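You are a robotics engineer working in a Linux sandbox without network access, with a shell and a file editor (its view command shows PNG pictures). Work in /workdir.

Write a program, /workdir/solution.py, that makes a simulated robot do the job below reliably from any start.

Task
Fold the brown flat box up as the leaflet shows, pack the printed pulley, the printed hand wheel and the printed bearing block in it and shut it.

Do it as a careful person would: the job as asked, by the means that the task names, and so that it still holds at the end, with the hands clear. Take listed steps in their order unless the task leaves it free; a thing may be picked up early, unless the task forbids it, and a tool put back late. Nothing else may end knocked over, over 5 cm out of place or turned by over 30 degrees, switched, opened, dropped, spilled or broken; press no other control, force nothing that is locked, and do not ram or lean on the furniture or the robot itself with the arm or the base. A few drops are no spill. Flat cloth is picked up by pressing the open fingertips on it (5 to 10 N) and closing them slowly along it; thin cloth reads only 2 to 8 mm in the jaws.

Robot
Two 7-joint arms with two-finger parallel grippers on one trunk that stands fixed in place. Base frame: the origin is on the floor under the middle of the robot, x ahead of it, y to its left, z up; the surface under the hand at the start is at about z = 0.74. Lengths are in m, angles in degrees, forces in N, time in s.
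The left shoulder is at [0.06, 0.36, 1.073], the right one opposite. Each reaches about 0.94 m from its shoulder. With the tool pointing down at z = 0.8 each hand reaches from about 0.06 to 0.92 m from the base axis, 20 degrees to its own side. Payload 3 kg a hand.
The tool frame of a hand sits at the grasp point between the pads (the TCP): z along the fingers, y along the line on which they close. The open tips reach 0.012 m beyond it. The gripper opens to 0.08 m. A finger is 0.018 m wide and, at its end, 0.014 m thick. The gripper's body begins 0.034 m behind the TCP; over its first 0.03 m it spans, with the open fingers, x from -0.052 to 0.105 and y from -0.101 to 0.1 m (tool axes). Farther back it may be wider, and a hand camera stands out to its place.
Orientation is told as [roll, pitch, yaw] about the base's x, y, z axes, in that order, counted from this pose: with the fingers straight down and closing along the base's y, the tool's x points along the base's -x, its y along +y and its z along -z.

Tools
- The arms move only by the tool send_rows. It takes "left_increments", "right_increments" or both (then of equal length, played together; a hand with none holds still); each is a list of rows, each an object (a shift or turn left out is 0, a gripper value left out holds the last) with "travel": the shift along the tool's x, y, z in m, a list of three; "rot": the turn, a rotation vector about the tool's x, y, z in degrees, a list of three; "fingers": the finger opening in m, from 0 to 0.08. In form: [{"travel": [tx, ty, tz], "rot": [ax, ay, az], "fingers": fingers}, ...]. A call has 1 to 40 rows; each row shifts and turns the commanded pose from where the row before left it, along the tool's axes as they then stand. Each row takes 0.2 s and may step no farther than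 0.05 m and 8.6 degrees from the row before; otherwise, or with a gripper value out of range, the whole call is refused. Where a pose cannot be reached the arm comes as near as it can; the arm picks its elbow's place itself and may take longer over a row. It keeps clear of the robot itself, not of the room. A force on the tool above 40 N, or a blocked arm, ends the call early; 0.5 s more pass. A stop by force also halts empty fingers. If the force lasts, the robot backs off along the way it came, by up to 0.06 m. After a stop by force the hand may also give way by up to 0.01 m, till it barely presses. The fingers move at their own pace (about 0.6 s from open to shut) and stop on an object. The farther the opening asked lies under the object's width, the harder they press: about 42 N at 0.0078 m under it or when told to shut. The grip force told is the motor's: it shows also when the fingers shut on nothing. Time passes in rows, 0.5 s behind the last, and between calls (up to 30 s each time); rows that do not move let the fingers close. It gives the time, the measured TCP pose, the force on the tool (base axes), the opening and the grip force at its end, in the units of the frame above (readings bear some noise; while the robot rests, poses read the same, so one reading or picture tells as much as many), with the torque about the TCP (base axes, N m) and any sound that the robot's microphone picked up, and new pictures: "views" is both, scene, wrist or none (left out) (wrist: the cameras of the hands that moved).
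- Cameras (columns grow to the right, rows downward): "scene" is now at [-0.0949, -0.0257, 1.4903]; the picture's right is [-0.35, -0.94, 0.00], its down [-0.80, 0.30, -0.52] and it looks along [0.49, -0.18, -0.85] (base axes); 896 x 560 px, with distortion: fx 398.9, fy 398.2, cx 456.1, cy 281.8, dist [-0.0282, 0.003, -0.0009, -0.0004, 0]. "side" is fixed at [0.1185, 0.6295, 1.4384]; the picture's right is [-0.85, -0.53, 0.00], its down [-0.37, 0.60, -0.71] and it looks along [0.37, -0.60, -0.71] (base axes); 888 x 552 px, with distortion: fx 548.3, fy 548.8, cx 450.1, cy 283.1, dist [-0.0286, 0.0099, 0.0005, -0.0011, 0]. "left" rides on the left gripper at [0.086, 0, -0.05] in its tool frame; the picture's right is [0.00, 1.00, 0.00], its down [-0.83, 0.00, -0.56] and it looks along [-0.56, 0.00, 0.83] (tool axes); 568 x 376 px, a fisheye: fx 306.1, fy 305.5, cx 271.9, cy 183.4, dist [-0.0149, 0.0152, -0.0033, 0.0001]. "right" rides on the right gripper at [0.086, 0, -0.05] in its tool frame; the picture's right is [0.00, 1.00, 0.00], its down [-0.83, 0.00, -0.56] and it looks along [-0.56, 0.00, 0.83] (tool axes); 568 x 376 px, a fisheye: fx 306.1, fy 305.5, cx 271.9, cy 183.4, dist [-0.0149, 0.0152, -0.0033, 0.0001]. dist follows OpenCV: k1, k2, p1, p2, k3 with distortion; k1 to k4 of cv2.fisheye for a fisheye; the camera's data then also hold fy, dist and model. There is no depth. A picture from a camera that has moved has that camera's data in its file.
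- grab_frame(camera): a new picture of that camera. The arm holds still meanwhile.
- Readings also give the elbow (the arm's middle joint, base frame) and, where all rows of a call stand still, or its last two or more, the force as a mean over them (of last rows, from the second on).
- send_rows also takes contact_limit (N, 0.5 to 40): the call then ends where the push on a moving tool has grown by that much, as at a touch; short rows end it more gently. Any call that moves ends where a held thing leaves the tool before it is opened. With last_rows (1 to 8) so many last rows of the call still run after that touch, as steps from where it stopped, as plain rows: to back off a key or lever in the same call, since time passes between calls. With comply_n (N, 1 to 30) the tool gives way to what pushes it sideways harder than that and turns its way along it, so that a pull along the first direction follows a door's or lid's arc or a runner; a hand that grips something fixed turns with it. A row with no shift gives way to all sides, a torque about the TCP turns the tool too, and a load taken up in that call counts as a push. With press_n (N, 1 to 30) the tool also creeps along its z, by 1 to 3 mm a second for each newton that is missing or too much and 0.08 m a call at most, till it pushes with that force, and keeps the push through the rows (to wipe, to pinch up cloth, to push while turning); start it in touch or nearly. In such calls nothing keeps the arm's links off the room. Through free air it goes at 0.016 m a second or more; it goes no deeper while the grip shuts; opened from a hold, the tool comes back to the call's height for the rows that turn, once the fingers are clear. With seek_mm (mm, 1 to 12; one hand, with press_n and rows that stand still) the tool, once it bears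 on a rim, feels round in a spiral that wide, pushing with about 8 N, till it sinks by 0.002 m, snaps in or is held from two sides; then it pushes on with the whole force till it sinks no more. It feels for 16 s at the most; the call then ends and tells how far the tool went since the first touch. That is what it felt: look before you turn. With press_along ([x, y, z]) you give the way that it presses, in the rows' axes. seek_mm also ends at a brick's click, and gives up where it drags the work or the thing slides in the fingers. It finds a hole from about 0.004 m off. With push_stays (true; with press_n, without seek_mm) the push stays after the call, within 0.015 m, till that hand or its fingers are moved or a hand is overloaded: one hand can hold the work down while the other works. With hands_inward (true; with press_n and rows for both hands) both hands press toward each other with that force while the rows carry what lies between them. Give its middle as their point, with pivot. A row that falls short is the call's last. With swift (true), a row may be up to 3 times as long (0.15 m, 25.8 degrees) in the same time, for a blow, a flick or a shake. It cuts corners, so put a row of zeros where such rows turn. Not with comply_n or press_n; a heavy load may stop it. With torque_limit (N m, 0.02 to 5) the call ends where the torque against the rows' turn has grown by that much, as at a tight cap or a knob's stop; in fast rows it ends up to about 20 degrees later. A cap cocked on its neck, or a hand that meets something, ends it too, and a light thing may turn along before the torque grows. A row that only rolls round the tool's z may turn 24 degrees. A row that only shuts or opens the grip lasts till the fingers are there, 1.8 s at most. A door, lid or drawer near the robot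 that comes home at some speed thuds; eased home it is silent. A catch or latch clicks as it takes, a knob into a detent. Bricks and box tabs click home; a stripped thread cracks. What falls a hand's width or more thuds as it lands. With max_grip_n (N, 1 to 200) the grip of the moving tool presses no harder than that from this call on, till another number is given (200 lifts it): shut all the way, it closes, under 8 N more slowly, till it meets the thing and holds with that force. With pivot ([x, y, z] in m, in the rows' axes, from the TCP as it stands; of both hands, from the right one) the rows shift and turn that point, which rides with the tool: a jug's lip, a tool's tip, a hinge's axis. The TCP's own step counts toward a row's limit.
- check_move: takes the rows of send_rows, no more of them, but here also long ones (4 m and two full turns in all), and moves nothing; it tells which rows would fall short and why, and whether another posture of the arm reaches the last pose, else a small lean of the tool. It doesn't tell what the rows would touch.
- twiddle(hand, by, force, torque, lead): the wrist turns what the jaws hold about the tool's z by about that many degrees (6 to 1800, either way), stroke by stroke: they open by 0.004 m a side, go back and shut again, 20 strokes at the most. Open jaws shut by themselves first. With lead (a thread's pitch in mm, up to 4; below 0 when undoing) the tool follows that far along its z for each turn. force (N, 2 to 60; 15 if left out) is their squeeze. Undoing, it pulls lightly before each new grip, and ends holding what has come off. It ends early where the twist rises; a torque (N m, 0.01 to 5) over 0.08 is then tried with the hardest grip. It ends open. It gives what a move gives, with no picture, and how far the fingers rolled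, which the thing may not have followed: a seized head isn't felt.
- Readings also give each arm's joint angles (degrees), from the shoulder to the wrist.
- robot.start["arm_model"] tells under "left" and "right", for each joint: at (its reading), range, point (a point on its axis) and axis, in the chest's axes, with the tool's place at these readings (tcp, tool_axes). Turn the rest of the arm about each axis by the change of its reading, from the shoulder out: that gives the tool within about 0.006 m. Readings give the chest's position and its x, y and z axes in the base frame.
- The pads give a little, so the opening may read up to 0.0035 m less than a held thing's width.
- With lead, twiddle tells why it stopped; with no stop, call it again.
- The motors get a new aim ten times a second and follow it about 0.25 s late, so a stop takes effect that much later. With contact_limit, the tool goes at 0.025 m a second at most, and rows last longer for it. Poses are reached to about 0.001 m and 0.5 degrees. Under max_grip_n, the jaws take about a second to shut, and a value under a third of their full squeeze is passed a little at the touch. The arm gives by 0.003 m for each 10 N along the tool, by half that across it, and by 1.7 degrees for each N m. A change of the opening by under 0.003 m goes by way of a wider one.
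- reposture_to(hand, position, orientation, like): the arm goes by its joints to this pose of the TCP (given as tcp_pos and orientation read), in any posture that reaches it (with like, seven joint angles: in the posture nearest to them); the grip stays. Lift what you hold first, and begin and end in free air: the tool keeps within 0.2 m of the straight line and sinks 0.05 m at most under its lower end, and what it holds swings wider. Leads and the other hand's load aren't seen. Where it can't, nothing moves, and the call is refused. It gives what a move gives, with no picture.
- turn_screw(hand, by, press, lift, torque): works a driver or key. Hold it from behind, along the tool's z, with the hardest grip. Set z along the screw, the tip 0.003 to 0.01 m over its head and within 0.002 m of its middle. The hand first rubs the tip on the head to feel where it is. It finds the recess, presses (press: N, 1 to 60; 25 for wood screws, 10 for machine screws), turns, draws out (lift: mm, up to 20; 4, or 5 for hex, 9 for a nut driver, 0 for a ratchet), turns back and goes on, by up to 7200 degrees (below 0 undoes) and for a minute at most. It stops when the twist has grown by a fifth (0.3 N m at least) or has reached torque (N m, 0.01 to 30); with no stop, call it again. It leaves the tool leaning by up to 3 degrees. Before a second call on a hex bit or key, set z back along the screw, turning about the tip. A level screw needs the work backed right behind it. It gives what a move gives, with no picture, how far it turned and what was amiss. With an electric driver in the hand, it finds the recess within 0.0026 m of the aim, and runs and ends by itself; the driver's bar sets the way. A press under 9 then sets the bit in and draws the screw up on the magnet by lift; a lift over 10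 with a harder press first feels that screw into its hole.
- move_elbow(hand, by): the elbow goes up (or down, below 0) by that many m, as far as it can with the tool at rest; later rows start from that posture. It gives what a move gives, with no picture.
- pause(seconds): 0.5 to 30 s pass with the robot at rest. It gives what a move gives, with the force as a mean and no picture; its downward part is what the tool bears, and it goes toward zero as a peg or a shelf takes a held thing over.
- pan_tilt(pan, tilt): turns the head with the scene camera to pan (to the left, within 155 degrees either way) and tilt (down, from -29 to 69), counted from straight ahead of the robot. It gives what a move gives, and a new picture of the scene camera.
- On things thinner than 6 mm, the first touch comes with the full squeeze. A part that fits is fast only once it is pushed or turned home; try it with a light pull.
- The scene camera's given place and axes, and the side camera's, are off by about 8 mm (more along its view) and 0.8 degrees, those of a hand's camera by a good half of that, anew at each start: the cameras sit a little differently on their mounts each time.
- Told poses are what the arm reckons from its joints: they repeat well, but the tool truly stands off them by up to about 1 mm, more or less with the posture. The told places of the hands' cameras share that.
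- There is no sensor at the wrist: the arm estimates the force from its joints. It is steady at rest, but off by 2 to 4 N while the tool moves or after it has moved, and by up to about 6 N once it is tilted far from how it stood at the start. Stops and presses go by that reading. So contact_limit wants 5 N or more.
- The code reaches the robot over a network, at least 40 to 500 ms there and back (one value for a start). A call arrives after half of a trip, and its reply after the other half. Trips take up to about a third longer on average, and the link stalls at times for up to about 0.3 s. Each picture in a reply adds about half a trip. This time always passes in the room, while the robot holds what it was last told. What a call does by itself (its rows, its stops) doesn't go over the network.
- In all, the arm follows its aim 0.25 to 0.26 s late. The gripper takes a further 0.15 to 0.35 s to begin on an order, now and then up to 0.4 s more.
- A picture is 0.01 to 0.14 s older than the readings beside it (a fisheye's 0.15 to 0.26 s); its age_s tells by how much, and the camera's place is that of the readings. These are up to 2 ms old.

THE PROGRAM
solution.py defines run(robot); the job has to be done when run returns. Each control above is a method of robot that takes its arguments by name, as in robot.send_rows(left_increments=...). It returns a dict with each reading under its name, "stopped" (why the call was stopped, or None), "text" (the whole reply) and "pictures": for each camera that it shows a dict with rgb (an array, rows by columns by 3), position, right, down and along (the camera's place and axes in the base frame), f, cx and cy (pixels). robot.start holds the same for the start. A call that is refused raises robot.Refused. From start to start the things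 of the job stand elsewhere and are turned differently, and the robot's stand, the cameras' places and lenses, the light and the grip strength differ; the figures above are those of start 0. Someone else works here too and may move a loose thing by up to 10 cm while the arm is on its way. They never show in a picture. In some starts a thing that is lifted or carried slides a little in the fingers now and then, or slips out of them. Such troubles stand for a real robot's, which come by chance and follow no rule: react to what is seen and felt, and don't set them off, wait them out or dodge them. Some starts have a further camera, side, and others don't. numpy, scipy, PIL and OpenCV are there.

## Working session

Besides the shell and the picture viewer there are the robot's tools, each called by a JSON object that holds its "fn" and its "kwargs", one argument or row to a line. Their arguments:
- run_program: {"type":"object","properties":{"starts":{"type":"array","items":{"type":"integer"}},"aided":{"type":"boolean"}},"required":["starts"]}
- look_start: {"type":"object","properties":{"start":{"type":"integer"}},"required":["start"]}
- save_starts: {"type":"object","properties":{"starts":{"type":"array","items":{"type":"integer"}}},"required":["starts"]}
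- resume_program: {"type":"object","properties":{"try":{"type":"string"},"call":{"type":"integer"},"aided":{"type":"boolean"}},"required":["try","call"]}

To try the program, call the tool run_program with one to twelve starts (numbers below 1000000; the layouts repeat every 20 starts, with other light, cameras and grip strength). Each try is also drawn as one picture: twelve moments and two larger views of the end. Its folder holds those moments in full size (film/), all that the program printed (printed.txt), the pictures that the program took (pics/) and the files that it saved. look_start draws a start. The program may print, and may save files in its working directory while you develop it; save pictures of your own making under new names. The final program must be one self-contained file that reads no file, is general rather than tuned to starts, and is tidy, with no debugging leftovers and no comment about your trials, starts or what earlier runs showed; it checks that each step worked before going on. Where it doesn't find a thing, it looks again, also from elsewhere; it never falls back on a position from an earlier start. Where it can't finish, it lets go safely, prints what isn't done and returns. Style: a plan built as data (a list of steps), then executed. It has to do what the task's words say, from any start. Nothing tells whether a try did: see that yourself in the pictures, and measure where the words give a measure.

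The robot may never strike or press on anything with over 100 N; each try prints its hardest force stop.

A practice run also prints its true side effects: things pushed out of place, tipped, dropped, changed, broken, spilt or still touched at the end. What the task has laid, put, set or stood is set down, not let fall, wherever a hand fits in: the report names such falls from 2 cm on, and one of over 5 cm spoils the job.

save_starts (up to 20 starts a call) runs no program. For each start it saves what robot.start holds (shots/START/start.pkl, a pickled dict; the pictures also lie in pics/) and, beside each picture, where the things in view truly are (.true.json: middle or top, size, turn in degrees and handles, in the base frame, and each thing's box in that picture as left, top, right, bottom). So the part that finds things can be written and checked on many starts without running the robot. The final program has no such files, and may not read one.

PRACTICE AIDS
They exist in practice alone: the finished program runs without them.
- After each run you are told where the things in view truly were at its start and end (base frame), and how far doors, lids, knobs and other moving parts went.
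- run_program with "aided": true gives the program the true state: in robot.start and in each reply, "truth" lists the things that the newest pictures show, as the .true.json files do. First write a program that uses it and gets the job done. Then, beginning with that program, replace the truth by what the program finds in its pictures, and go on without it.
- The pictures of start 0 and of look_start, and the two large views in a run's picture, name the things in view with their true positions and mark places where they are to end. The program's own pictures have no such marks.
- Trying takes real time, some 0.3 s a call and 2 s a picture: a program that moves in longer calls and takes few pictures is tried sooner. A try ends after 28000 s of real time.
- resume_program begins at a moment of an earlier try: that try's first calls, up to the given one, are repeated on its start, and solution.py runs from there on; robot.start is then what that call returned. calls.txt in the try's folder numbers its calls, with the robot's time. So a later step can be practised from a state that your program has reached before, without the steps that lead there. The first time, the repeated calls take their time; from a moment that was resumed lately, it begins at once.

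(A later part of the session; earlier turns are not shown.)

{"fn": "run_program", "kwargs": {
  "starts": [203,207,208,210,214,215,218,219,200,209,204,211],
  "aided": false
}}

```text
start 203: the program ran to its end; ended at 960 s after 537 calls; force stops 1, the hardest at 40 N; side effects: none; picture: runs/058_start203/film.png
truly, at the start (base frame, m): brown flat box middle [0.401, 0.124, 0.741], turned 6.0 degrees; printed pulley middle [0.312, -0.058, 0.75], turned 125.0 degrees; brown flat box inside top [0.401, 0.126, 0.743], turned 6.0 degrees; printed hand wheel middle [0.354, -0.169, 0.75], turned -12.0 degrees; printed bearing block middle [0.579, -0.105, 0.75], turned -42.0 degrees; cloth tray middle [0.55, -0.36, 0.76], turned -90.0 degrees; brown flat box right back ear middle [0.501, 0.251, 0.741], turned to 0.0 degrees (shut 90.0, open 0.0); brown flat box right side middle [0.513, 0.135, 0.741], turned to 0.0 degrees (shut 90.0, open 0.0); brown flat box back wall middle [0.39, 0.241, 0.741], turned to -0.0 degrees (shut 90.0, open 0.0); box leaflet middle [0.757, 0.165, 0.873], turned -93.0 degrees; brown flat box inner wall middle [0.418, -0.05, 0.741], turned to -0.0 degrees (shut 90.0, open 0.0); brown flat box right front ear middle [0.524, 0.018, 0.741], turned to -0.0 degrees (shut 90.0, open 0.0); brown flat box right lid wing middle [0.48, 0.365, 0.741], turned to 0.0 degrees (shut 90.0, open 0.0); brown flat box wall top middle [0.416, -0.022, 0.741], turned to -0.0 degrees (shut 90.0, open 0.0); brown flat box lid middle [0.379, 0.352, 0.741], turned to 0.0 degrees (shut 90.0, open 0.0); brown flat box front wall middle [0.413, 0.007, 0.741], turned to -0.0 degrees (shut 90.0, open 0.0)
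truly, at the end (base frame, m): brown flat box middle [0.469, -0.013, 0.741], turned -1.0 degrees; printed pulley middle [0.428, 0.012, 0.753], turned 122.0 degrees; brown flat box inside top [0.469, -0.012, 0.743], turned -1.0 degrees; printed hand wheel middle [0.509, 0.012, 0.753], turned 47.0 degrees; printed bearing block middle [0.466, -0.044, 0.753], turned -1.0 degrees; cloth tray middle [0.55, -0.36, 0.76], turned -90.0 degrees; brown flat box wall top middle [0.468, -0.102, 0.793], turned to 89.3 degrees (shut 90.0, open 0.0); brown flat box right front ear middle [0.525, -0.102, 0.767], turned to 89.6 degrees (shut 90.0, open 0.0); brown flat box front wall middle [0.468, -0.105, 0.767], turned to 89.4 degrees (shut 90.0, open 0.0); brown flat box inner wall middle [0.468, -0.098, 0.767], turned to 89.9 degrees (shut 90.0, open 0.0); brown flat box lid flap middle [0.468, -0.094, 0.765], turned to 85.6 degrees (shut 90.0, open 0.0); brown flat box left front ear middle [0.411, -0.101, 0.767], turned to 89.6 degrees (shut 90.0, open 0.0); brown flat box right side middle [0.556, -0.014, 0.767], turned to 89.6 degrees (shut 90.0, open 0.0); brown flat box right lid wing middle [0.55, -0.01, 0.769], turned to 92.3 degrees (shut 90.0, open 0.0); brown flat box lid middle [0.469, -0.006, 0.789], turned to 94.2 degrees (shut 90.0, open 0.0); tray panel middle [0.705, -0.59, 0.765], turned -90.0 degrees
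truly, parts that move: brown flat box right back ear turns from 90 (shut) to 0 (open) degrees: 0 at the start, -12 to 151.6 on the way, 89.9 at the end; brown flat box right side turns from 90 (shut) to 0 (open) degrees: 0 at the start, 0 to 140.4 on the way, 89.6 at the end; brown flat box back wall turns from 90 (shut) to 0 (open) degrees: -0 at the start, -1.9 to 90.5 on the way, 87.9 at the end; brown flat box inner wall turns from 90 (shut) to 0 (open) degrees: -0 at the start, -0.8 to 107.4 on the way, 89.9 at the end; brown flat box right front ear turns from 90 (shut) to 0 (open) degrees: -0 at the start, -12 to 150.8 on the way, 89.6 at the end; brown flat box right lid wing turns from 90 (shut) to 0 (open) degrees: 0 at the start, 0 to 156.7 on the way, 92.3 at the end; brown flat box wall top turns from 90 (shut) to 0 (open) degrees: -0 at the start, -1.2 to 98.3 on the way, 89.3 at the end; brown flat box lid turns from 90 (shut) to 0 (open) degrees: 0 at the start, -0.5 to 94.2 on the way, 94.2 at the end
The box is folded, packed and shut.

start 207: the program ran to its end; ended at 1001 s after 538 calls; force stops 0; side effects: none; picture: runs/058_start207/film.png
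truly, at the start (base frame, m): brown flat box middle [0.398, 0.258, 0.741], turned 2.0 degrees; printed pulley middle [0.32, -0.148, 0.75], turned 18.0 degrees; brown flat box inside top [0.398, 0.26, 0.743], turned 2.0 degrees; printed hand wheel middle [0.402, -0.069, 0.75], turned 58.0 degrees; printed bearing block middle [0.503, -0.024, 0.75], turned -43.0 degrees; box leaflet middle [0.705, 0.276, 0.873], turned -88.0 degrees; brown flat box right back ear middle [0.506, 0.378, 0.741], turned to 0.0 degrees (shut 90.0, open 0.0); brown flat box right side middle [0.51, 0.261, 0.741], turned to 0.0 degrees (shut 90.0, open 0.0); brown flat box back wall middle [0.394, 0.375, 0.741], turned to -0.0 degrees (shut 90.0, open 0.0); brown flat box right lid wing middle [0.493, 0.493, 0.741], turned to 0.0 degrees (shut 90.0, open 0.0); brown flat box inner wall middle [0.402, 0.084, 0.741], turned to 0.0 degrees (shut 90.0, open 0.0); brown flat box lid middle [0.391, 0.487, 0.741], turned to 0.0 degrees (shut 90.0, open 0.0); brown flat box wall top middle [0.402, 0.112, 0.741], turned to -0.0 degrees (shut 90.0, open 0.0); brown flat box right front ear middle [0.513, 0.144, 0.741], turned to -0.0 degrees (shut 90.0, open 0.0); brown flat box front wall middle [0.401, 0.141, 0.741], turned to -0.0 degrees (shut 90.0, open 0.0); brown flat box left back ear middle [0.282, 0.372, 0.741], turned to 0.0 degrees (shut 90.0, open 0.0)
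truly, at the end (base frame, m): brown flat box middle [0.459, -0.017, 0.741], turned 0.0 degrees; printed pulley middle [0.42, 0.012, 0.753], turned 16.0 degrees; brown flat box inside top [0.459, -0.015, 0.743], turned 0.0 degrees; printed hand wheel middle [0.499, 0.01, 0.753], turned 57.0 degrees; printed bearing block middle [0.457, -0.046, 0.753], turned 0.0 degrees; cloth tray middle [0.5, -0.36, 0.76], turned -90.0 degrees; brown flat box wall top middle [0.459, -0.105, 0.793], turned to 88.7 degrees (shut 90.0, open 0.0); brown flat box right front ear middle [0.516, -0.105, 0.767], turned to 89.6 degrees (shut 90.0, open 0.0); brown flat box front wall middle [0.459, -0.108, 0.767], turned to 89.4 degrees (shut 90.0, open 0.0); brown flat box inner wall middle [0.459, -0.101, 0.768], turned to 90.5 degrees (shut 90.0, open 0.0); brown flat box lid flap middle [0.459, -0.097, 0.766], turned to 86.1 degrees (shut 90.0, open 0.0); box leaflet middle [0.705, 0.276, 0.873], turned -88.0 degrees; brown flat box left front ear middle [0.402, -0.105, 0.767], turned to 89.6 degrees (shut 90.0, open 0.0); brown flat box right side middle [0.546, -0.017, 0.767], turned to 89.5 degrees (shut 90.0, open 0.0); brown flat box right lid wing middle [0.54, -0.013, 0.77], turned to 93.5 degrees (shut 90.0, open 0.0); brown flat box lid middle [0.459, -0.01, 0.79], turned to 93.7 degrees (shut 90.0, open 0.0)
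truly, parts that move: brown flat box right back ear turns from 90 (shut) to 0 (open) degrees: 0 at the start, -14 to 151.4 on the way, 90.3 at the end; brown flat box right side turns from 90 (shut) to 0 (open) degrees: 0 at the start, 0 to 141.4 on the way, 89.5 at the end; brown flat box back wall turns from 90 (shut) to 0 (open) degrees: -0 at the start, -1.9 to 90.5 on the way, 88.2 at the end; brown flat box right lid wing turns from 90 (shut) to 0 (open) degrees: 0 at the start, 0 to 158.3 on the way, 93.5 at the end; brown flat box inner wall turns from 90 (shut) to 0 (open) degrees: 0 at the start, -0.4 to 109.2 on the way, 90.5 at the end; brown flat box lid turns from 90 (shut) to 0 (open) degrees: 0 at the start, -0.9 to 93.7 on the way, 93.7 at the end; brown flat box wall top turns from 90 (shut) to 0 (open) degrees: -0 at the start, -0.6 to 98.3 on the way, 88.7 at the end; brown flat box right front ear turns from 90 (shut) to 0 (open) degrees: -0 at the start, -14 to 150.9 on the way, 89.6 at the end
The box is folded, packed and shut.

start 208: the program ran to its end; ended at 989 s after 520 calls; force stops 0; side effects: none; picture: runs/058_start208/film.png
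truly, at the start (base frame, m): brown flat box middle [0.474, 0.153, 0.741], turned -4.0 degrees; printed pulley middle [0.322, -0.022, 0.75], turned -141.0 degrees; brown flat box inside top [0.474, 0.155, 0.743], turned -4.0 degrees; printed hand wheel middle [0.454, -0.105, 0.75], turned 96.0 degrees; printed bearing block middle [0.615, -0.075, 0.75], turned -101.0 degrees; brown flat box back wall middle [0.482, 0.27, 0.741], turned to -0.0 degrees (shut 90.0, open 0.0); brown flat box right back ear middle [0.594, 0.262, 0.741], turned to 0.0 degrees (shut 90.0, open 0.0); box leaflet middle [0.744, 0.328, 0.873], turned -91.0 degrees; brown flat box lid middle [0.489, 0.382, 0.741], turned to 0.0 degrees (shut 90.0, open 0.0); brown flat box right lid wing middle [0.591, 0.379, 0.741], turned to 0.0 degrees (shut 90.0, open 0.0); brown flat box right side middle [0.586, 0.146, 0.741], turned to 0.0 degrees (shut 90.0, open 0.0); cloth tray middle [0.55, -0.36, 0.76], turned -90.0 degrees; brown flat box right front ear middle [0.578, 0.028, 0.741], turned to -0.0 degrees (shut 90.0, open 0.0); brown flat box left back ear middle [0.37, 0.277, 0.741], turned to 0.0 degrees (shut 90.0, open 0.0); brown flat box inner wall middle [0.463, -0.021, 0.741], turned to 0.0 degrees (shut 90.0, open 0.0); brown flat box left lid wing middle [0.388, 0.392, 0.741], turned to 0.0 degrees (shut 90.0, open 0.0)
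truly, at the end (base frame, m): brown flat box middle [0.468, -0.012, 0.741], turned 0.0 degrees; printed pulley middle [0.425, 0.013, 0.753], turned -142.0 degrees; brown flat box inside top [0.468, -0.01, 0.743], turned 0.0 degrees; printed hand wheel middle [0.506, 0.015, 0.753], turned 95.0 degrees; printed bearing block middle [0.466, -0.041, 0.753], turned -180.0 degrees; cloth tray middle [0.55, -0.36, 0.76], turned -90.0 degrees; brown flat box wall top middle [0.469, -0.101, 0.793], turned to 89.3 degrees (shut 90.0, open 0.0); brown flat box right front ear middle [0.526, -0.1, 0.767], turned to 89.6 degrees (shut 90.0, open 0.0); box leaflet middle [0.744, 0.328, 0.873], turned -91.0 degrees; brown flat box front wall middle [0.469, -0.104, 0.767], turned to 89.4 degrees (shut 90.0, open 0.0); brown flat box inner wall middle [0.469, -0.097, 0.767], turned to 89.9 degrees (shut 90.0, open 0.0); brown flat box lid flap middle [0.469, -0.092, 0.765], turned to 85.9 degrees (shut 90.0, open 0.0); brown flat box left front ear middle [0.411, -0.101, 0.767], turned to 89.6 degrees (shut 90.0, open 0.0); brown flat box right side middle [0.555, -0.012, 0.767], turned to 89.6 degrees (shut 90.0, open 0.0); brown flat box lid middle [0.468, -0.005, 0.789], turned to 94.0 degrees (shut 90.0, open 0.0); brown flat box right lid wing middle [0.549, -0.008, 0.769], turned to 92.4 degrees (shut 90.0, open 0.0)
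truly, parts that move: brown flat box back wall turns from 90 (shut) to 0 (open) degrees: -0 at the start, -0.3 to 90.5 on the way, 88.2 at the end; brown flat box right back ear turns from 90 (shut) to 0 (open) degrees: 0 at the start, -10.4 to 151.4 on the way, 90.3 at the end; brown flat box lid turns from 90 (shut) to 0 (open) degrees: 0 at the start, -0.6 to 94 on the way, 94 at the end; brown flat box right lid wing turns from 90 (shut) to 0 (open) degrees: 0 at the start, 0 to 156.7 on the way, 92.4 at the end; brown flat box right side turns from 90 (shut) to 0 (open) degrees: 0 at the start, 0 to 139.6 on the way, 89.6 at the end; brown flat box right front ear turns from 90 (shut) to 0 (open) degrees: -0 at the start, -10.5 to 150.8 on the way, 89.6 at the end; brown flat box left back ear turns from 90 (shut) to 0 (open) degrees: 0 at the start, -14.1 to 150 on the way, 89.9 at the end; brown flat box inner wall turns from 90 (shut) to 0 (open) degrees: 0 at the start, -0.7 to 109.3 on the way, 89.9 at the end
The box is folded, packed and shut.

start 210: the program ran to its end; ended at 1047 s after 535 calls; force stops 0; side effects: none; picture: runs/058_start210/film.png
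truly, at the start (base frame, m): brown flat box middle [0.456, 0.218, 0.741], turned -20.0 degrees; printed pulley middle [0.368, -0.083, 0.75], turned 8.0 degrees; brown flat box inside top [0.457, 0.219, 0.743], turned -20.0 degrees; printed hand wheel middle [0.642, -0.064, 0.75], turned 177.0 degrees; printed bearing block middle [0.507, -0.045, 0.75], turned -58.0 degrees; brown flat box right back ear middle [0.602, 0.288, 0.741], turned to 0.0 degrees (shut 90.0, open 0.0); brown flat box right side middle [0.562, 0.179, 0.741], turned to 0.0 degrees (shut 90.0, open 0.0); brown flat box back wall middle [0.497, 0.328, 0.741], turned to -0.0 degrees (shut 90.0, open 0.0); brown flat box right lid wing middle [0.633, 0.4, 0.741], turned to 0.0 degrees (shut 90.0, open 0.0); box leaflet middle [0.845, 0.228, 0.873], turned -85.0 degrees; brown flat box lid middle [0.536, 0.433, 0.741], turned to 0.0 degrees (shut 90.0, open 0.0); brown flat box right front ear middle [0.521, 0.069, 0.741], turned to -0.0 degrees (shut 90.0, open 0.0); brown flat box left back ear middle [0.392, 0.366, 0.741], turned to 0.0 degrees (shut 90.0, open 0.0); brown flat box front wall middle [0.416, 0.108, 0.741], turned to -0.0 degrees (shut 90.0, open 0.0); brown flat box left side middle [0.351, 0.257, 0.741], turned to 0.0 degrees (shut 90.0, open 0.0); cloth tray middle [0.55, -0.36, 0.76], turned -90.0 degrees
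truly, at the end (base frame, m): brown flat box middle [0.469, -0.012, 0.741], turned 0.0 degrees; printed pulley middle [0.429, 0.013, 0.753], turned 2.0 degrees; brown flat box inside top [0.469, -0.01, 0.743], turned 0.0 degrees; printed hand wheel middle [0.509, 0.012, 0.753], turned 171.0 degrees; printed bearing block middle [0.469, -0.044, 0.753], turned -180.0 degrees; cloth tray middle [0.55, -0.36, 0.76], turned -90.0 degrees; brown flat box wall top middle [0.469, -0.1, 0.793], turned to 87.7 degrees (shut 90.0, open 0.0); brown flat box right front ear middle [0.526, -0.101, 0.767], turned to 89.6 degrees (shut 90.0, open 0.0); brown flat box front wall middle [0.469, -0.104, 0.767], turned to 89.4 degrees (shut 90.0, open 0.0); brown flat box inner wall middle [0.469, -0.097, 0.768], turned to 91.4 degrees (shut 90.0, open 0.0); brown flat box lid flap middle [0.469, -0.092, 0.766], turned to 86.4 degrees (shut 90.0, open 0.0); brown flat box left front ear middle [0.411, -0.1, 0.767], turned to 89.6 degrees (shut 90.0, open 0.0); brown flat box right side middle [0.556, -0.012, 0.767], turned to 89.5 degrees (shut 90.0, open 0.0); brown flat box right lid wing middle [0.55, -0.009, 0.77], turned to 94.0 degrees (shut 90.0, open 0.0); brown flat box lid middle [0.469, -0.006, 0.79], turned to 93.5 degrees (shut 90.0, open 0.0); brown flat box left lid wing middle [0.388, -0.008, 0.77], turned to 91.3 degrees (shut 90.0, open 0.0)
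truly, parts that move: brown flat box right back ear turns from 90 (shut) to 0 (open) degrees: 0 at the start, -19.6 to 150.2 on the way, 89.5 at the end; brown flat box right side turns from 90 (shut) to 0 (open) degrees: 0 at the start, 0 to 143.2 on the way, 89.5 at the end; brown flat box back wall turns from 90 (shut) to 0 (open) degrees: -0 at the start, -1.4 to 90.5 on the way, 88.4 at the end; brown flat box right lid wing turns from 90 (shut) to 0 (open) degrees: 0 at the start, 0 to 159.3 on the way, 94 at the end; brown flat box lid turns from 90 (shut) to 0 (open) degrees: 0 at the start, -0.9 to 93.5 on the way, 93.5 at the end; brown flat box right front ear turns from 90 (shut) to 0 (open) degrees: -0 at the start, -19.7 to 151 on the way, 89.6 at the end; brown flat box left back ear turns from 90 (shut) to 0 (open) degrees: 0 at the start, -8.7 to 150.2 on the way, 89.5 at the end; brown flat box front wall turns from 90 (shut) to 0 (open) degrees: -0 at the start, -0.1 to 90.6 on the way, 89.4 at the end
The box is folded, packed and shut.

start 214: the program ran to its end; ended at 918 s after 506 calls; force stops 2, the hardest at 40 N; side effects: none; picture: runs/058_start214/film.png
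truly, at the start (base frame, m): brown flat box middle [0.514, 0.09, 0.741], turned 19.0 degrees; printed pulley middle [0.399, -0.136, 0.75], turned 107.0 degrees; brown flat box inside top [0.514, 0.092, 0.743], turned 19.0 degrees; printed hand wheel middle [0.51, -0.175, 0.75], turned 3.0 degrees; printed bearing block middle [0.639, -0.157, 0.75], turned 139.0 degrees; cloth tray middle [0.55, -0.41, 0.76], turned -90.0 degrees; brown flat box right side middle [0.62, 0.127, 0.741], turned to 0.0 degrees (shut 90.0, open 0.0); brown flat box back wall middle [0.476, 0.201, 0.741], turned to -0.0 degrees (shut 90.0, open 0.0); brown flat box right back ear middle [0.582, 0.237, 0.741], turned to 0.0 degrees (shut 90.0, open 0.0); brown flat box inner wall middle [0.571, -0.075, 0.741], turned to 0.0 degrees (shut 90.0, open 0.0); brown flat box wall top middle [0.562, -0.048, 0.741], turned to -0.0 degrees (shut 90.0, open 0.0); brown flat box front wall middle [0.552, -0.021, 0.741], turned to -0.0 degrees (shut 90.0, open 0.0); brown flat box right front ear middle [0.658, 0.016, 0.741], turned to -0.0 degrees (shut 90.0, open 0.0); brown flat box left side middle [0.408, 0.054, 0.741], turned to 0.0 degrees (shut 90.0, open 0.0); brown flat box left back ear middle [0.37, 0.164, 0.741], turned to 0.0 degrees (shut 90.0, open 0.0); brown flat box lid middle [0.439, 0.307, 0.741], turned to 0.0 degrees (shut 90.0, open 0.0)
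truly, at the end (base frame, m): brown flat box middle [0.47, -0.063, 0.741], turned 0.0 degrees; printed pulley middle [0.428, -0.036, 0.753], turned 102.0 degrees; brown flat box inside top [0.47, -0.061, 0.743], turned 0.0 degrees; printed hand wheel middle [0.509, -0.037, 0.753], turned -3.0 degrees; printed bearing block middle [0.47, -0.091, 0.753], turned -180.0 degrees; brown flat box wall top middle [0.471, -0.151, 0.793], turned to 88.2 degrees (shut 90.0, open 0.0); cloth tray middle [0.55, -0.41, 0.76], turned -90.0 degrees; brown flat box right front ear middle [0.528, -0.151, 0.767], turned to 89.6 degrees (shut 90.0, open 0.0); brown flat box front wall middle [0.471, -0.155, 0.767], turned to 89.4 degrees (shut 90.0, open 0.0); brown flat box inner wall middle [0.471, -0.147, 0.768], turned to 91.0 degrees (shut 90.0, open 0.0); brown flat box lid flap middle [0.471, -0.143, 0.765], turned to 86.5 degrees (shut 90.0, open 0.0); brown flat box left front ear middle [0.413, -0.151, 0.767], turned to 89.6 degrees (shut 90.0, open 0.0); brown flat box right side middle [0.557, -0.062, 0.767], turned to 89.6 degrees (shut 90.0, open 0.0); brown flat box lid middle [0.47, -0.057, 0.789], turned to 93.5 degrees (shut 90.0, open 0.0); brown flat box right lid wing middle [0.551, -0.059, 0.769], turned to 93.1 degrees (shut 90.0, open 0.0); brown flat box left lid wing middle [0.389, -0.06, 0.769], turned to 92.1 degrees (shut 90.0, open 0.0)
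truly, parts that move: brown flat box right side turns from 90 (shut) to 0 (open) degrees: 0 at the start, 0 to 142.4 on the way, 89.6 at the end; brown flat box back wall turns from 90 (shut) to 0 (open) degrees: -0 at the start, -0.6 to 90.5 on the way, 88.7 at the end; brown flat box right back ear turns from 90 (shut) to 0 (open) degrees: 0 at the start, -17.3 to 150.7 on the way, 89.5 at the end; brown flat box inner wall turns from 90 (shut) to 0 (open) degrees: 0 at the start, -0.7 to 107.9 on the way, 91 at the end; brown flat box wall top turns from 90 (shut) to 0 (open) degrees: -0 at the start, -1.1 to 98.2 on the way, 88.2 at the end; brown flat box front wall turns from 90 (shut) to 0 (open) degrees: -0 at the start, -0.7 to 90.8 on the way, 89.4 at the end; brown flat box right front ear turns from 90 (shut) to 0 (open) degrees: -0 at the start, -17.3 to 150.3 on the way, 89.6 at the end; brown flat box left side turns from 90 (shut) to 0 (open) degrees: 0 at the start, 0 to 140.8 on the way, 89.4 at the end
The box is folded, packed and shut.

start 215: the program ran to its end; ended at 1001 s after 526 calls; force stops 0; side effects: none; picture: runs/058_start215/film.png
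truly, at the start (base frame, m): brown flat box middle [0.527, 0.221, 0.741], turned 29.0 degrees; printed pulley middle [0.451, -0.059, 0.75], turned 36.0 degrees; brown flat box inside top [0.527, 0.222, 0.743], turned 29.0 degrees; printed hand wheel middle [0.526, -0.152, 0.75], turned 12.0 degrees; printed bearing block middle [0.608, -0.09, 0.75], turned -23.0 degrees; brown flat box back wall middle [0.471, 0.323, 0.741], turned to -0.0 degrees (shut 90.0, open 0.0); brown flat box left back ear middle [0.373, 0.269, 0.741], turned to 0.0 degrees (shut 90.0, open 0.0); brown flat box right back ear middle [0.569, 0.377, 0.741], turned to 0.0 degrees (shut 90.0, open 0.0); brown flat box left side middle [0.429, 0.166, 0.741], turned to 0.0 degrees (shut 90.0, open 0.0); brown flat box right side middle [0.626, 0.275, 0.741], turned to -0.0 degrees (shut 90.0, open 0.0); brown flat box lid middle [0.417, 0.421, 0.741], turned to -0.0 degrees (shut 90.0, open 0.0); cloth tray middle [0.65, -0.36, 0.76], turned -90.0 degrees; brown flat box left lid wing middle [0.326, 0.375, 0.741], turned to 0.0 degrees (shut 90.0, open 0.0); brown flat box right lid wing middle [0.505, 0.474, 0.741], turned to 0.0 degrees (shut 90.0, open 0.0); brown flat box front wall middle [0.584, 0.118, 0.741], turned to -0.0 degrees (shut 90.0, open 0.0); brown flat box left front ear middle [0.486, 0.064, 0.741], turned to -0.0 degrees (shut 90.0, open 0.0)
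truly, at the end (base frame, m): brown flat box middle [0.471, -0.016, 0.741], turned 0.0 degrees; printed pulley middle [0.427, 0.009, 0.753], turned 30.0 degrees; brown flat box inside top [0.471, -0.014, 0.743], turned 0.0 degrees; printed hand wheel middle [0.507, 0.01, 0.753], turned 6.0 degrees; printed bearing block middle [0.468, -0.045, 0.753], turned 0.0 degrees; cloth tray middle [0.65, -0.36, 0.76], turned -90.0 degrees; brown flat box wall top middle [0.47, -0.105, 0.793], turned to 87.7 degrees (shut 90.0, open 0.0); brown flat box right front ear middle [0.528, -0.105, 0.767], turned to 89.6 degrees (shut 90.0, open 0.0); brown flat box front wall middle [0.47, -0.108, 0.767], turned to 89.4 degrees (shut 90.0, open 0.0); brown flat box inner wall middle [0.47, -0.101, 0.768], turned to 91.4 degrees (shut 90.0, open 0.0); brown flat box lid flap middle [0.47, -0.097, 0.766], turned to 86.0 degrees (shut 90.0, open 0.0); brown flat box left front ear middle [0.413, -0.104, 0.767], turned to 89.6 degrees (shut 90.0, open 0.0); brown flat box right side middle [0.557, -0.017, 0.767], turned to 89.5 degrees (shut 90.0, open 0.0); brown flat box right lid wing middle [0.552, -0.013, 0.77], turned to 93.4 degrees (shut 90.0, open 0.0); brown flat box lid middle [0.471, -0.009, 0.79], turned to 93.9 degrees (shut 90.0, open 0.0); brown flat box left lid wing middle [0.39, -0.012, 0.77], turned to 92.5 degrees (shut 90.0, open 0.0)
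truly, parts that move: brown flat box back wall turns from 90 (shut) to 0 (open) degrees: -0 at the start, -2.4 to 90.5 on the way, 88 at the end; brown flat box left back ear turns from 90 (shut) to 0 (open) degrees: 0 at the start, -13.2 to 150.2 on the way, 90 at the end; brown flat box right back ear turns from 90 (shut) to 0 (open) degrees: 0 at the start, -14.9 to 151.4 on the way, 90.1 at the end; brown flat box left side turns from 90 (shut) to 0 (open) degrees: 0 at the start, 0 to 140.9 on the way, 89.2 at the end; brown flat box right side turns from 90 (shut) to 0 (open) degrees: -0 at the start, -0 to 141.8 on the way, 89.5 at the end; brown flat box lid turns from 90 (shut) to 0 (open) degrees: -0 at the start, -0.8 to 93.9 on the way, 93.9 at the end; brown flat box left lid wing turns from 90 (shut) to 0 (open) degrees: 0 at the start, -0.5 to 156.5 on the way, 92.5 at the end; brown flat box right lid wing turns from 90 (shut) to 0 (open) degrees: 0 at the start, 0 to 158 on the way, 93.4 at the end
The box is folded, packed and shut.

start 218: the program ran to its end; ended at 995 s after 562 calls; force stops 1, the hardest at 40 N; side effects: none; picture: runs/058_start218/film.png
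truly, at the start (base frame, m): brown flat box middle [0.398, 0.236, 0.741], turned 6.0 degrees; printed pulley middle [0.562, -0.145, 0.75], turned -159.0 degrees; brown flat box inside top [0.398, 0.238, 0.743], turned 6.0 degrees; printed hand wheel middle [0.374, -0.085, 0.75], turned -14.0 degrees; printed bearing block middle [0.326, -0.18, 0.75], turned -1.0 degrees; brown flat box right back ear middle [0.497, 0.364, 0.741], turned to 0.0 degrees (shut 90.0, open 0.0); cloth tray middle [0.55, -0.36, 0.76], turned -90.0 degrees; brown flat box right side middle [0.51, 0.248, 0.741], turned to 0.0 degrees (shut 90.0, open 0.0); brown flat box back wall middle [0.386, 0.353, 0.741], turned to -0.0 degrees (shut 90.0, open 0.0); brown flat box right lid wing middle [0.475, 0.479, 0.741], turned to 0.0 degrees (shut 90.0, open 0.0); brown flat box lid middle [0.374, 0.464, 0.741], turned to 0.0 degrees (shut 90.0, open 0.0); brown flat box right front ear middle [0.522, 0.132, 0.741], turned to -0.0 degrees (shut 90.0, open 0.0); brown flat box front wall middle [0.411, 0.12, 0.741], turned to -0.0 degrees (shut 90.0, open 0.0); box leaflet middle [0.809, 0.218, 0.873], turned -91.0 degrees; brown flat box left back ear middle [0.274, 0.34, 0.741], turned to 0.0 degrees (shut 90.0, open 0.0); brown flat box left side middle [0.287, 0.224, 0.741], turned to -0.0 degrees (shut 90.0, open 0.0)
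truly, at the end (base frame, m): brown flat box middle [0.469, -0.017, 0.741], turned 0.0 degrees; printed pulley middle [0.428, 0.01, 0.753], turned -165.0 degrees; brown flat box inside top [0.469, -0.015, 0.743], turned 0.0 degrees; printed hand wheel middle [0.509, 0.011, 0.753], turned -20.0 degrees; printed bearing block middle [0.468, -0.046, 0.753], turned -1.0 degrees; cloth tray middle [0.55, -0.36, 0.76], turned -90.0 degrees; brown flat box wall top middle [0.469, -0.105, 0.793], turned to 89.5 degrees (shut 90.0, open 0.0); brown flat box right front ear middle [0.526, -0.105, 0.767], turned to 89.6 degrees (shut 90.0, open 0.0); brown flat box front wall middle [0.469, -0.109, 0.767], turned to 89.4 degrees (shut 90.0, open 0.0); brown flat box inner wall middle [0.469, -0.101, 0.767], turned to 89.7 degrees (shut 90.0, open 0.0); brown flat box lid flap middle [0.469, -0.097, 0.765], turned to 86.2 degrees (shut 90.0, open 0.0); brown flat box left front ear middle [0.411, -0.105, 0.767], turned to 89.6 degrees (shut 90.0, open 0.0); brown flat box right side middle [0.556, -0.017, 0.767], turned to 89.5 degrees (shut 90.0, open 0.0); brown flat box right lid wing middle [0.55, -0.013, 0.769], turned to 92.0 degrees (shut 90.0, open 0.0); brown flat box lid middle [0.469, -0.01, 0.789], turned to 93.7 degrees (shut 90.0, open 0.0); brown flat box left lid wing middle [0.389, -0.013, 0.769], turned to 94.7 degrees (shut 90.0, open 0.0)
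truly, parts that move: brown flat box right back ear turns from 90 (shut) to 0 (open) degrees: 0 at the start, -6.8 to 151.6 on the way, 89.9 at the end; brown flat box right side turns from 90 (shut) to 0 (open) degrees: 0 at the start, 0 to 137.9 on the way, 89.5 at the end; brown flat box back wall turns from 90 (shut) to 0 (open) degrees: -0 at the start, -0.1 to 90.5 on the way, 88.3 at the end; brown flat box right lid wing turns from 90 (shut) to 0 (open) degrees: 0 at the start, 0 to 155.8 on the way, 92 at the end; brown flat box lid turns from 90 (shut) to 0 (open) degrees: 0 at the start, -0.9 to 93.7 on the way, 93.7 at the end; brown flat box right front ear turns from 90 (shut) to 0 (open) degrees: -0 at the start, -6.8 to 149.7 on the way, 89.6 at the end; brown flat box front wall turns from 90 (shut) to 0 (open) degrees: -0 at the start, -2 to 90.8 on the way, 89.4 at the end; brown flat box left back ear turns from 90 (shut) to 0 (open) degrees: 0 at the start, -14.7 to 150.9 on the way, 89.8 at the end
pack the bearing block: the bearing block is not in the jaws
The box is folded, packed and shut.

start 219: the program ran to its end; ended at 1082 s after 526 calls; force stops 1, the hardest at 40 N; side effects: none; picture: runs/058_start219/film.png
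truly, at the start (base frame, m): brown flat box middle [0.47, 0.148, 0.741], turned 5.0 degrees; printed pulley middle [0.408, -0.113, 0.75], turned 156.0 degrees; brown flat box inside top [0.47, 0.149, 0.743], turned 5.0 degrees; printed hand wheel middle [0.658, -0.159, 0.75], turned -15.0 degrees; printed bearing block middle [0.673, -0.05, 0.75], turned 145.0 degrees; box leaflet middle [0.799, 0.336, 0.873], turned -90.0 degrees; brown flat box right back ear middle [0.573, 0.273, 0.741], turned to 0.0 degrees (shut 90.0, open 0.0); brown flat box right lid wing middle [0.554, 0.388, 0.741], turned to 0.0 degrees (shut 90.0, open 0.0); brown flat box right side middle [0.582, 0.157, 0.741], turned to 0.0 degrees (shut 90.0, open 0.0); cloth tray middle [0.6, -0.36, 0.76], turned -90.0 degrees; brown flat box back wall middle [0.461, 0.265, 0.741], turned to -0.0 degrees (shut 90.0, open 0.0); brown flat box lid middle [0.452, 0.376, 0.741], turned to 0.0 degrees (shut 90.0, open 0.0); brown flat box inner wall middle [0.484, -0.026, 0.741], turned to 0.0 degrees (shut 90.0, open 0.0); brown flat box wall top middle [0.482, 0.002, 0.741], turned to -0.0 degrees (shut 90.0, open 0.0); brown flat box lid flap middle [0.444, 0.483, 0.741], turned to 0.0 degrees (shut 90.0, open 0.0); brown flat box front wall middle [0.479, 0.031, 0.741], turned to -0.0 degrees (shut 90.0, open 0.0)
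truly, at the end (base frame, m): brown flat box middle [0.469, -0.023, 0.741], turned 0.0 degrees; printed pulley middle [0.427, 0.002, 0.753], turned 153.0 degrees; brown flat box inside top [0.469, -0.022, 0.743], turned 0.0 degrees; printed hand wheel middle [0.508, 0.001, 0.753], turned -17.0 degrees; printed bearing block middle [0.465, -0.055, 0.753], turned 180.0 degrees; cloth tray middle [0.6, -0.36, 0.76], turned -90.0 degrees; brown flat box wall top middle [0.469, -0.112, 0.793], turned to 87.7 degrees (shut 90.0, open 0.0); brown flat box right front ear middle [0.526, -0.112, 0.767], turned to 89.6 degrees (shut 90.0, open 0.0); brown flat box front wall middle [0.469, -0.115, 0.767], turned to 89.4 degrees (shut 90.0, open 0.0); brown flat box inner wall middle [0.469, -0.108, 0.768], turned to 91.5 degrees (shut 90.0, open 0.0); brown flat box lid flap middle [0.469, -0.104, 0.765], turned to 85.9 degrees (shut 90.0, open 0.0); brown flat box left front ear middle [0.411, -0.112, 0.767], turned to 89.6 degrees (shut 90.0, open 0.0); box leaflet middle [0.799, 0.336, 0.873], turned -90.0 degrees; brown flat box right side middle [0.556, -0.023, 0.767], turned to 89.6 degrees (shut 90.0, open 0.0); brown flat box right lid wing middle [0.55, -0.019, 0.769], turned to 92.8 degrees (shut 90.0, open 0.0); brown flat box lid middle [0.469, -0.017, 0.789], turned to 94.0 degrees (shut 90.0, open 0.0)
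truly, parts that move: brown flat box right back ear turns from 90 (shut) to 0 (open) degrees: 0 at the start, -6.5 to 151.5 on the way, 90.3 at the end; brown flat box right lid wing turns from 90 (shut) to 0 (open) degrees: 0 at the start, 0 to 156.8 on the way, 92.8 at the end; brown flat box right side turns from 90 (shut) to 0 (open) degrees: 0 at the start, 0 to 137.8 on the way, 89.6 at the end; brown flat box back wall turns from 90 (shut) to 0 (open) degrees: -0 at the start, -1.5 to 90.5 on the way, 88.2 at the end; brown flat box lid turns from 90 (shut) to 0 (open) degrees: 0 at the start, -0.9 to 94 on the way, 94 at the end; brown flat box inner wall turns from 90 (shut) to 0 (open) degrees: 0 at the start, -0.5 to 108.7 on the way, 91.5 at the end; brown flat box wall top turns from 90 (shut) to 0 (open) degrees: -0 at the start, -0.8 to 98.3 on the way, 87.7 at the end; brown flat box lid flap turns from 90 (shut) to 0 (open) degrees: 0 at the start, 0 to 110.4 on the way, 85.9 at the end
The box is folded, packed and shut.

start 200: the program ran to its end; ended at 993 s after 513 calls; force stops 0; side effects: none; picture: runs/058_start200/film.png
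truly, at the start (base frame, m): brown flat box middle [0.352, 0.003, 0.741], turned 2.0 degrees; printed pulley middle [0.533, -0.24, 0.75], turned 66.0 degrees; brown flat box inside top [0.352, 0.004, 0.743], turned 2.0 degrees; printed hand wheel middle [0.552, -0.126, 0.75], turned -145.0 degrees; printed bearing block middle [0.328, -0.26, 0.75], turned 156.0 degrees; brown flat box right back ear middle [0.46, 0.123, 0.741], turned to 0.0 degrees (shut 90.0, open 0.0); brown flat box right side middle [0.464, 0.007, 0.741], turned to 0.0 degrees (shut 90.0, open 0.0); cloth tray middle [0.5, -0.51, 0.76], turned -90.0 degrees; brown flat box back wall middle [0.348, 0.12, 0.741], turned to -0.0 degrees (shut 90.0, open 0.0); box leaflet middle [0.743, 0.057, 0.873], turned -101.0 degrees; brown flat box right lid wing middle [0.446, 0.239, 0.741], turned to 0.0 degrees (shut 90.0, open 0.0); brown flat box right front ear middle [0.468, -0.111, 0.741], turned to -0.0 degrees (shut 90.0, open 0.0); brown flat box lid middle [0.344, 0.232, 0.741], turned to 0.0 degrees (shut 90.0, open 0.0); brown flat box front wall middle [0.356, -0.114, 0.741], turned to -0.0 degrees (shut 90.0, open 0.0); brown flat box left back ear middle [0.236, 0.115, 0.741], turned to 0.0 degrees (shut 90.0, open 0.0); brown flat box left side middle [0.24, -0.001, 0.741], turned to -0.0 degrees (shut 90.0, open 0.0)
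truly, at the end (base frame, m): brown flat box middle [0.449, -0.073, 0.742], turned 7.0 degrees; printed pulley middle [0.403, -0.053, 0.753], turned 72.0 degrees; brown flat box inside top [0.448, -0.072, 0.743], turned 7.0 degrees; printed hand wheel middle [0.484, -0.043, 0.753], turned -139.0 degrees; printed bearing block middle [0.452, -0.101, 0.753], turned -173.0 degrees; brown flat box wall top middle [0.46, -0.161, 0.793], turned to 88.4 degrees (shut 90.0, open 0.0); brown flat box right front ear middle [0.517, -0.154, 0.767], turned to 89.6 degrees (shut 90.0, open 0.0); brown flat box front wall middle [0.46, -0.164, 0.767], turned to 89.4 degrees (shut 90.0, open 0.0); brown flat box inner wall middle [0.459, -0.157, 0.768], turned to 90.8 degrees (shut 90.0, open 0.0); brown flat box left front ear middle [0.402, -0.168, 0.767], turned to 89.6 degrees (shut 90.0, open 0.0); cloth tray middle [0.5, -0.51, 0.76], turned -90.0 degrees; brown flat box right side middle [0.535, -0.063, 0.767], turned to 89.1 degrees (shut 90.0, open 0.0); brown flat box left side middle [0.362, -0.084, 0.767], turned to 89.1 degrees (shut 90.0, open 0.0); brown flat box lid flap middle [0.407, 0.261, 0.742], turned to 1.3 degrees (shut 90.0, open 0.0); brown flat box right back ear middle [0.496, 0.022, 0.767], turned to 88.0 degrees (shut 90.0, open 0.0); brown flat box right lid wing middle [0.501, 0.168, 0.761], turned to 92.4 degrees (shut 90.0, open 0.0)
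truly, parts that move: brown flat box right back ear turns from 90 (shut) to 0 (open) degrees: 0 at the start, -16.4 to 151.3 on the way, 88 at the end; brown flat box right side turns from 90 (shut) to 0 (open) degrees: 0 at the start, 0 to 142 on the way, 89.1 at the end; brown flat box back wall turns from 90 (shut) to 0 (open) degrees: -0 at the start, -0.5 to 0.3 on the way, -0 at the end; brown flat box right lid wing turns from 90 (shut) to 0 (open) degrees: 0 at the start, 0 to 156.1 on the way, 92.4 at the end; brown flat box right front ear turns from 90 (shut) to 0 (open) degrees: -0 at the start, -16.4 to 151.5 on the way, 89.6 at the end; brown flat box lid turns from 90 (shut) to 0 (open) degrees: 0 at the start, -0.3 to 0.5 on the way, 0 at the end; brown flat box front wall turns from 90 (shut) to 0 (open) degrees: -0 at the start, -0.2 to 90.9 on the way, 89.4 at the end; brown flat box left back ear turns from 90 (shut) to 0 (open) degrees: 0 at the start, -13.4 to 149.9 on the way, 87.2 at the end
fold the flap in: a pose is out of reach
fold the flap in: a pose is out of reach
fold the flap in: a pose is out of reach
fold the flap in: a move was cut short: stopped in row 1 (left hand): the arm was blocked (arm near the other arm); the commanded pose is now the measured one
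fold the flap in: the place of the box is not known
fold the flap in: a pose is out of reach
Not done: fold the flap in; raise the back wall and shut the lid

start 209: the program ran to its end; ended at 1214 s after 528 calls; force stops 0; side effects: none; picture: runs/058_start209/film.png
truly, at the start (base frame, m): brown flat box middle [0.425, 0.117, 0.741], turned 10.0 degrees; printed pulley middle [0.607, -0.095, 0.75], turned -88.0 degrees; brown flat box inside top [0.425, 0.119, 0.743], turned 10.0 degrees; printed hand wheel middle [0.494, -0.201, 0.75], turned -50.0 degrees; printed bearing block middle [0.665, -0.013, 0.75], turned 104.0 degrees; brown flat box right back ear middle [0.514, 0.252, 0.741], turned to 0.0 degrees (shut 90.0, open 0.0); brown flat box right side middle [0.536, 0.137, 0.741], turned to 0.0 degrees (shut 90.0, open 0.0); brown flat box back wall middle [0.404, 0.233, 0.741], turned to -0.0 degrees (shut 90.0, open 0.0); brown flat box right lid wing middle [0.484, 0.364, 0.741], turned to 0.0 degrees (shut 90.0, open 0.0); box leaflet middle [0.768, 0.288, 0.873], turned -107.0 degrees; cloth tray middle [0.55, -0.36, 0.76], turned -90.0 degrees; brown flat box lid middle [0.384, 0.343, 0.741], turned to 0.0 degrees (shut 90.0, open 0.0); brown flat box right front ear middle [0.556, 0.022, 0.741], turned to -0.0 degrees (shut 90.0, open 0.0); brown flat box left back ear middle [0.294, 0.212, 0.741], turned to 0.0 degrees (shut 90.0, open 0.0); brown flat box front wall middle [0.446, 0.002, 0.741], turned to -0.0 degrees (shut 90.0, open 0.0); brown flat box left side middle [0.315, 0.097, 0.741], turned to 0.0 degrees (shut 90.0, open 0.0)
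truly, at the end (base frame, m): brown flat box middle [0.47, -0.017, 0.741], turned 0.0 degrees; printed pulley middle [0.429, 0.01, 0.753], turned -90.0 degrees; brown flat box inside top [0.471, -0.015, 0.743], turned 0.0 degrees; printed hand wheel middle [0.509, -0.036, 0.753], turned 69.0 degrees; printed bearing block middle [0.448, -0.053, 0.753], turned 0.0 degrees; cloth tray middle [0.55, -0.36, 0.76], turned -90.0 degrees; brown flat box wall top middle [0.47, -0.105, 0.793], turned to 89.0 degrees (shut 90.0, open 0.0); brown flat box right front ear middle [0.528, -0.105, 0.767], turned to 89.6 degrees (shut 90.0, open 0.0); brown flat box front wall middle [0.47, -0.108, 0.767], turned to 89.4 degrees (shut 90.0, open 0.0); brown flat box inner wall middle [0.47, -0.101, 0.767], turned to 90.2 degrees (shut 90.0, open 0.0); brown flat box lid flap middle [0.47, -0.097, 0.765], turned to 85.3 degrees (shut 90.0, open 0.0); brown flat box left front ear middle [0.413, -0.105, 0.767], turned to 89.6 degrees (shut 90.0, open 0.0); box leaflet middle [0.768, 0.288, 0.873], turned -107.0 degrees; brown flat box right side middle [0.557, -0.017, 0.767], turned to 89.6 degrees (shut 90.0, open 0.0); brown flat box right lid wing middle [0.551, -0.012, 0.769], turned to 93.6 degrees (shut 90.0, open 0.0); brown flat box lid middle [0.471, -0.01, 0.789], turned to 94.5 degrees (shut 90.0, open 0.0)
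truly, parts that move: brown flat box right back ear turns from 90 (shut) to 0 (open) degrees: 0 at the start, -12.9 to 150.8 on the way, 89.6 at the end; brown flat box right side turns from 90 (shut) to 0 (open) degrees: 0 at the start, 0 to 140.8 on the way, 89.6 at the end; brown flat box back wall turns from 90 (shut) to 0 (open) degrees: -0 at the start, -1.9 to 90.5 on the way, 87.7 at the end; brown flat box right lid wing turns from 90 (shut) to 0 (open) degrees: 0 at the start, 0 to 158 on the way, 93.6 at the end; brown flat box lid turns from 90 (shut) to 0 (open) degrees: 0 at the start, -0.8 to 94.5 on the way, 94.5 at the end; brown flat box right front ear turns from 90 (shut) to 0 (open) degrees: -0 at the start, -13 to 151.3 on the way, 89.6 at the end; brown flat box left back ear turns from 90 (shut) to 0 (open) degrees: 0 at the start, -13.7 to 150.3 on the way, 89.5 at the end; brown flat box front wall turns from 90 (shut) to 0 (open) degrees: -0 at the start, -0.3 to 90.8 on the way, 89.4 at the end
pack the hand wheel: the hand wheel is not in the jaws
The box is folded, packed and shut.

start 204: the program ran to its end; ended at 1034 s after 544 calls; force stops 1, the hardest at 40 N; side effects: none; picture: runs/058_start204/film.png
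truly, at the start (base frame, m): brown flat box middle [0.518, 0.104, 0.741], turned -8.0 degrees; printed pulley middle [0.4, -0.256, 0.75], turned -48.0 degrees; brown flat box inside top [0.518, 0.106, 0.743], turned -8.0 degrees; printed hand wheel middle [0.506, -0.191, 0.75], turned 146.0 degrees; printed bearing block middle [0.721, -0.093, 0.75], turned 88.0 degrees; brown flat box back wall middle [0.535, 0.22, 0.741], turned to -0.0 degrees (shut 90.0, open 0.0); brown flat box left back ear middle [0.424, 0.236, 0.741], turned to 0.0 degrees (shut 90.0, open 0.0); brown flat box left side middle [0.407, 0.12, 0.741], turned to 0.0 degrees (shut 90.0, open 0.0); brown flat box right back ear middle [0.646, 0.203, 0.741], turned to 0.0 degrees (shut 90.0, open 0.0); brown flat box right side middle [0.629, 0.088, 0.741], turned to 0.0 degrees (shut 90.0, open 0.0); brown flat box lid middle [0.551, 0.331, 0.741], turned to 0.0 degrees (shut 90.0, open 0.0); cloth tray middle [0.6, -0.46, 0.76], turned -90.0 degrees; brown flat box front wall middle [0.501, -0.012, 0.741], turned to -0.0 degrees (shut 90.0, open 0.0); brown flat box left lid wing middle [0.45, 0.349, 0.741], turned to 0.0 degrees (shut 90.0, open 0.0); brown flat box right lid wing middle [0.652, 0.319, 0.741], turned to 0.0 degrees (shut 90.0, open 0.0); brown flat box left front ear middle [0.39, 0.004, 0.741], turned to -0.0 degrees (shut 90.0, open 0.0)
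truly, at the end (base frame, m): brown flat box middle [0.47, -0.072, 0.741], turned 1.0 degrees; printed pulley middle [0.428, -0.047, 0.753], turned -50.0 degrees; brown flat box inside top [0.47, -0.071, 0.743], turned 1.0 degrees; printed hand wheel middle [0.508, -0.046, 0.753], turned 141.0 degrees; printed bearing block middle [0.462, -0.102, 0.753], turned 1.0 degrees; brown flat box wall top middle [0.471, -0.161, 0.793], turned to 89.2 degrees (shut 90.0, open 0.0); brown flat box right front ear middle [0.528, -0.16, 0.767], turned to 89.6 degrees (shut 90.0, open 0.0); brown flat box front wall middle [0.471, -0.164, 0.767], turned to 89.4 degrees (shut 90.0, open 0.0); brown flat box inner wall middle [0.471, -0.157, 0.767], turned to 90.0 degrees (shut 90.0, open 0.0); brown flat box lid flap middle [0.471, -0.153, 0.765], turned to 85.4 degrees (shut 90.0, open 0.0); cloth tray middle [0.6, -0.46, 0.76], turned -90.0 degrees; brown flat box left front ear middle [0.413, -0.161, 0.767], turned to 89.6 degrees (shut 90.0, open 0.0); brown flat box right side middle [0.556, -0.071, 0.767], turned to 89.6 degrees (shut 90.0, open 0.0); brown flat box lid middle [0.47, -0.065, 0.789], turned to 94.3 degrees (shut 90.0, open 0.0); brown flat box right lid wing middle [0.551, -0.067, 0.769], turned to 92.4 degrees (shut 90.0, open 0.0); brown flat box left lid wing middle [0.389, -0.069, 0.769], turned to 94.2 degrees (shut 90.0, open 0.0)
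truly, parts that move: brown flat box back wall turns from 90 (shut) to 0 (open) degrees: -0 at the start, -2.2 to 90.5 on the way, 87.8 at the end; brown flat box left back ear turns from 90 (shut) to 0 (open) degrees: 0 at the start, -18.1 to 150.8 on the way, 89.5 at the end; brown flat box left side turns from 90 (shut) to 0 (open) degrees: 0 at the start, 0 to 142.7 on the way, 89.5 at the end; brown flat box right back ear turns from 90 (shut) to 0 (open) degrees: 0 at the start, -7.4 to 152 on the way, 89.8 at the end; brown flat box right side turns from 90 (shut) to 0 (open) degrees: 0 at the start, 0 to 138.2 on the way, 89.6 at the end; brown flat box lid turns from 90 (shut) to 0 (open) degrees: 0 at the start, -1 to 94.3 on the way, 94.3 at the end; brown flat box front wall turns from 90 (shut) to 0 (open) degrees: -0 at the start, -2.8 to 91.1 on the way, 89.4 at the end; brown flat box left lid wing turns from 90 (shut) to 0 (open) degrees: 0 at the start, 0 to 159.6 on the way, 94.2 at the end
pack the pulley: the pulley is not in the jaws
The box is folded, packed and shut.

start 211: the program ran to its end; ended at 1023 s after 524 calls; force stops 0; side effects: none; picture: runs/058_start211/film.png
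truly, at the start (base frame, m): brown flat box middle [0.504, 0.071, 0.741], turned 24.0 degrees; printed pulley middle [0.504, -0.215, 0.75], turned 12.0 degrees; brown flat box inside top [0.504, 0.073, 0.743], turned 24.0 degrees; printed hand wheel middle [0.642, -0.23, 0.75], turned -98.0 degrees; printed bearing block middle [0.632, -0.155, 0.75], turned 180.0 degrees; cloth tray middle [0.6, -0.46, 0.76], turned -90.0 degrees; brown flat box inner wall middle [0.574, -0.089, 0.741], turned to 0.0 degrees (shut 90.0, open 0.0); brown flat box wall top middle [0.563, -0.063, 0.741], turned to -0.0 degrees (shut 90.0, open 0.0); brown flat box front wall middle [0.551, -0.036, 0.741], turned to -0.0 degrees (shut 90.0, open 0.0); brown flat box left front ear middle [0.449, -0.081, 0.741], turned to -0.0 degrees (shut 90.0, open 0.0); brown flat box right side middle [0.607, 0.116, 0.741], turned to -0.0 degrees (shut 90.0, open 0.0); brown flat box right back ear middle [0.561, 0.223, 0.741], turned to 0.0 degrees (shut 90.0, open 0.0); brown flat box right front ear middle [0.654, 0.008, 0.741], turned to -0.0 degrees (shut 90.0, open 0.0); box leaflet middle [0.893, 0.012, 0.873], turned -81.0 degrees; brown flat box back wall middle [0.458, 0.179, 0.741], turned to -0.0 degrees (shut 90.0, open 0.0); brown flat box right lid wing middle [0.505, 0.325, 0.741], turned to 0.0 degrees (shut 90.0, open 0.0)
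truly, at the end (base frame, m): brown flat box middle [0.472, -0.074, 0.741], turned 0.0 degrees; printed pulley middle [0.43, -0.049, 0.753], turned 7.0 degrees; brown flat box inside top [0.472, -0.072, 0.743], turned 0.0 degrees; printed hand wheel middle [0.511, -0.048, 0.753], turned -148.0 degrees; printed bearing block middle [0.472, -0.103, 0.753], turned 180.0 degrees; brown flat box wall top middle [0.472, -0.162, 0.793], turned to 89.3 degrees (shut 90.0, open 0.0); brown flat box right front ear middle [0.529, -0.162, 0.767], turned to 89.6 degrees (shut 90.0, open 0.0); brown flat box front wall middle [0.472, -0.166, 0.767], turned to 89.4 degrees (shut 90.0, open 0.0); brown flat box inner wall middle [0.472, -0.159, 0.767], turned to 89.9 degrees (shut 90.0, open 0.0); brown flat box lid flap middle [0.472, -0.154, 0.765], turned to 85.7 degrees (shut 90.0, open 0.0); brown flat box left front ear middle [0.414, -0.162, 0.767], turned to 89.6 degrees (shut 90.0, open 0.0); cloth tray middle [0.6, -0.46, 0.76], turned -90.0 degrees; brown flat box right side middle [0.559, -0.074, 0.767], turned to 89.6 degrees (shut 90.0, open 0.0); brown flat box lid middle [0.472, -0.067, 0.789], turned to 94.1 degrees (shut 90.0, open 0.0); brown flat box right lid wing middle [0.553, -0.07, 0.769], turned to 92.9 degrees (shut 90.0, open 0.0); brown flat box left lid wing middle [0.391, -0.07, 0.769], turned to 93.4 degrees (shut 90.0, open 0.0)
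truly, parts that move: brown flat box inner wall turns from 90 (shut) to 0 (open) degrees: 0 at the start, -0.5 to 109.8 on the way, 89.9 at the end; brown flat box wall top turns from 90 (shut) to 0 (open) degrees: -0 at the start, -0.9 to 98.3 on the way, 89.3 at the end; brown flat box front wall turns from 90 (shut) to 0 (open) degrees: -0 at the start, -2.2 to 91.9 on the way, 89.4 at the end; brown flat box left front ear turns from 90 (shut) to 0 (open) degrees: -0 at the start, -11.2 to 150.4 on the way, 89.6 at the end; brown flat box right side turns from 90 (shut) to 0 (open) degrees: -0 at the start, -0 to 139.6 on the way, 89.6 at the end; brown flat box right back ear turns from 90 (shut) to 0 (open) degrees: 0 at the start, -10.3 to 152.1 on the way, 89.8 at the end; brown flat box right front ear turns from 90 (shut) to 0 (open) degrees: -0 at the start, -10.4 to 150.2 on the way, 89.6 at the end; brown flat box back wall turns from 90 (shut) to 0 (open) degrees: -0 at the start, -0.5 to 90.5 on the way, 87.9 at the end
The box is folded, packed and shut.
```

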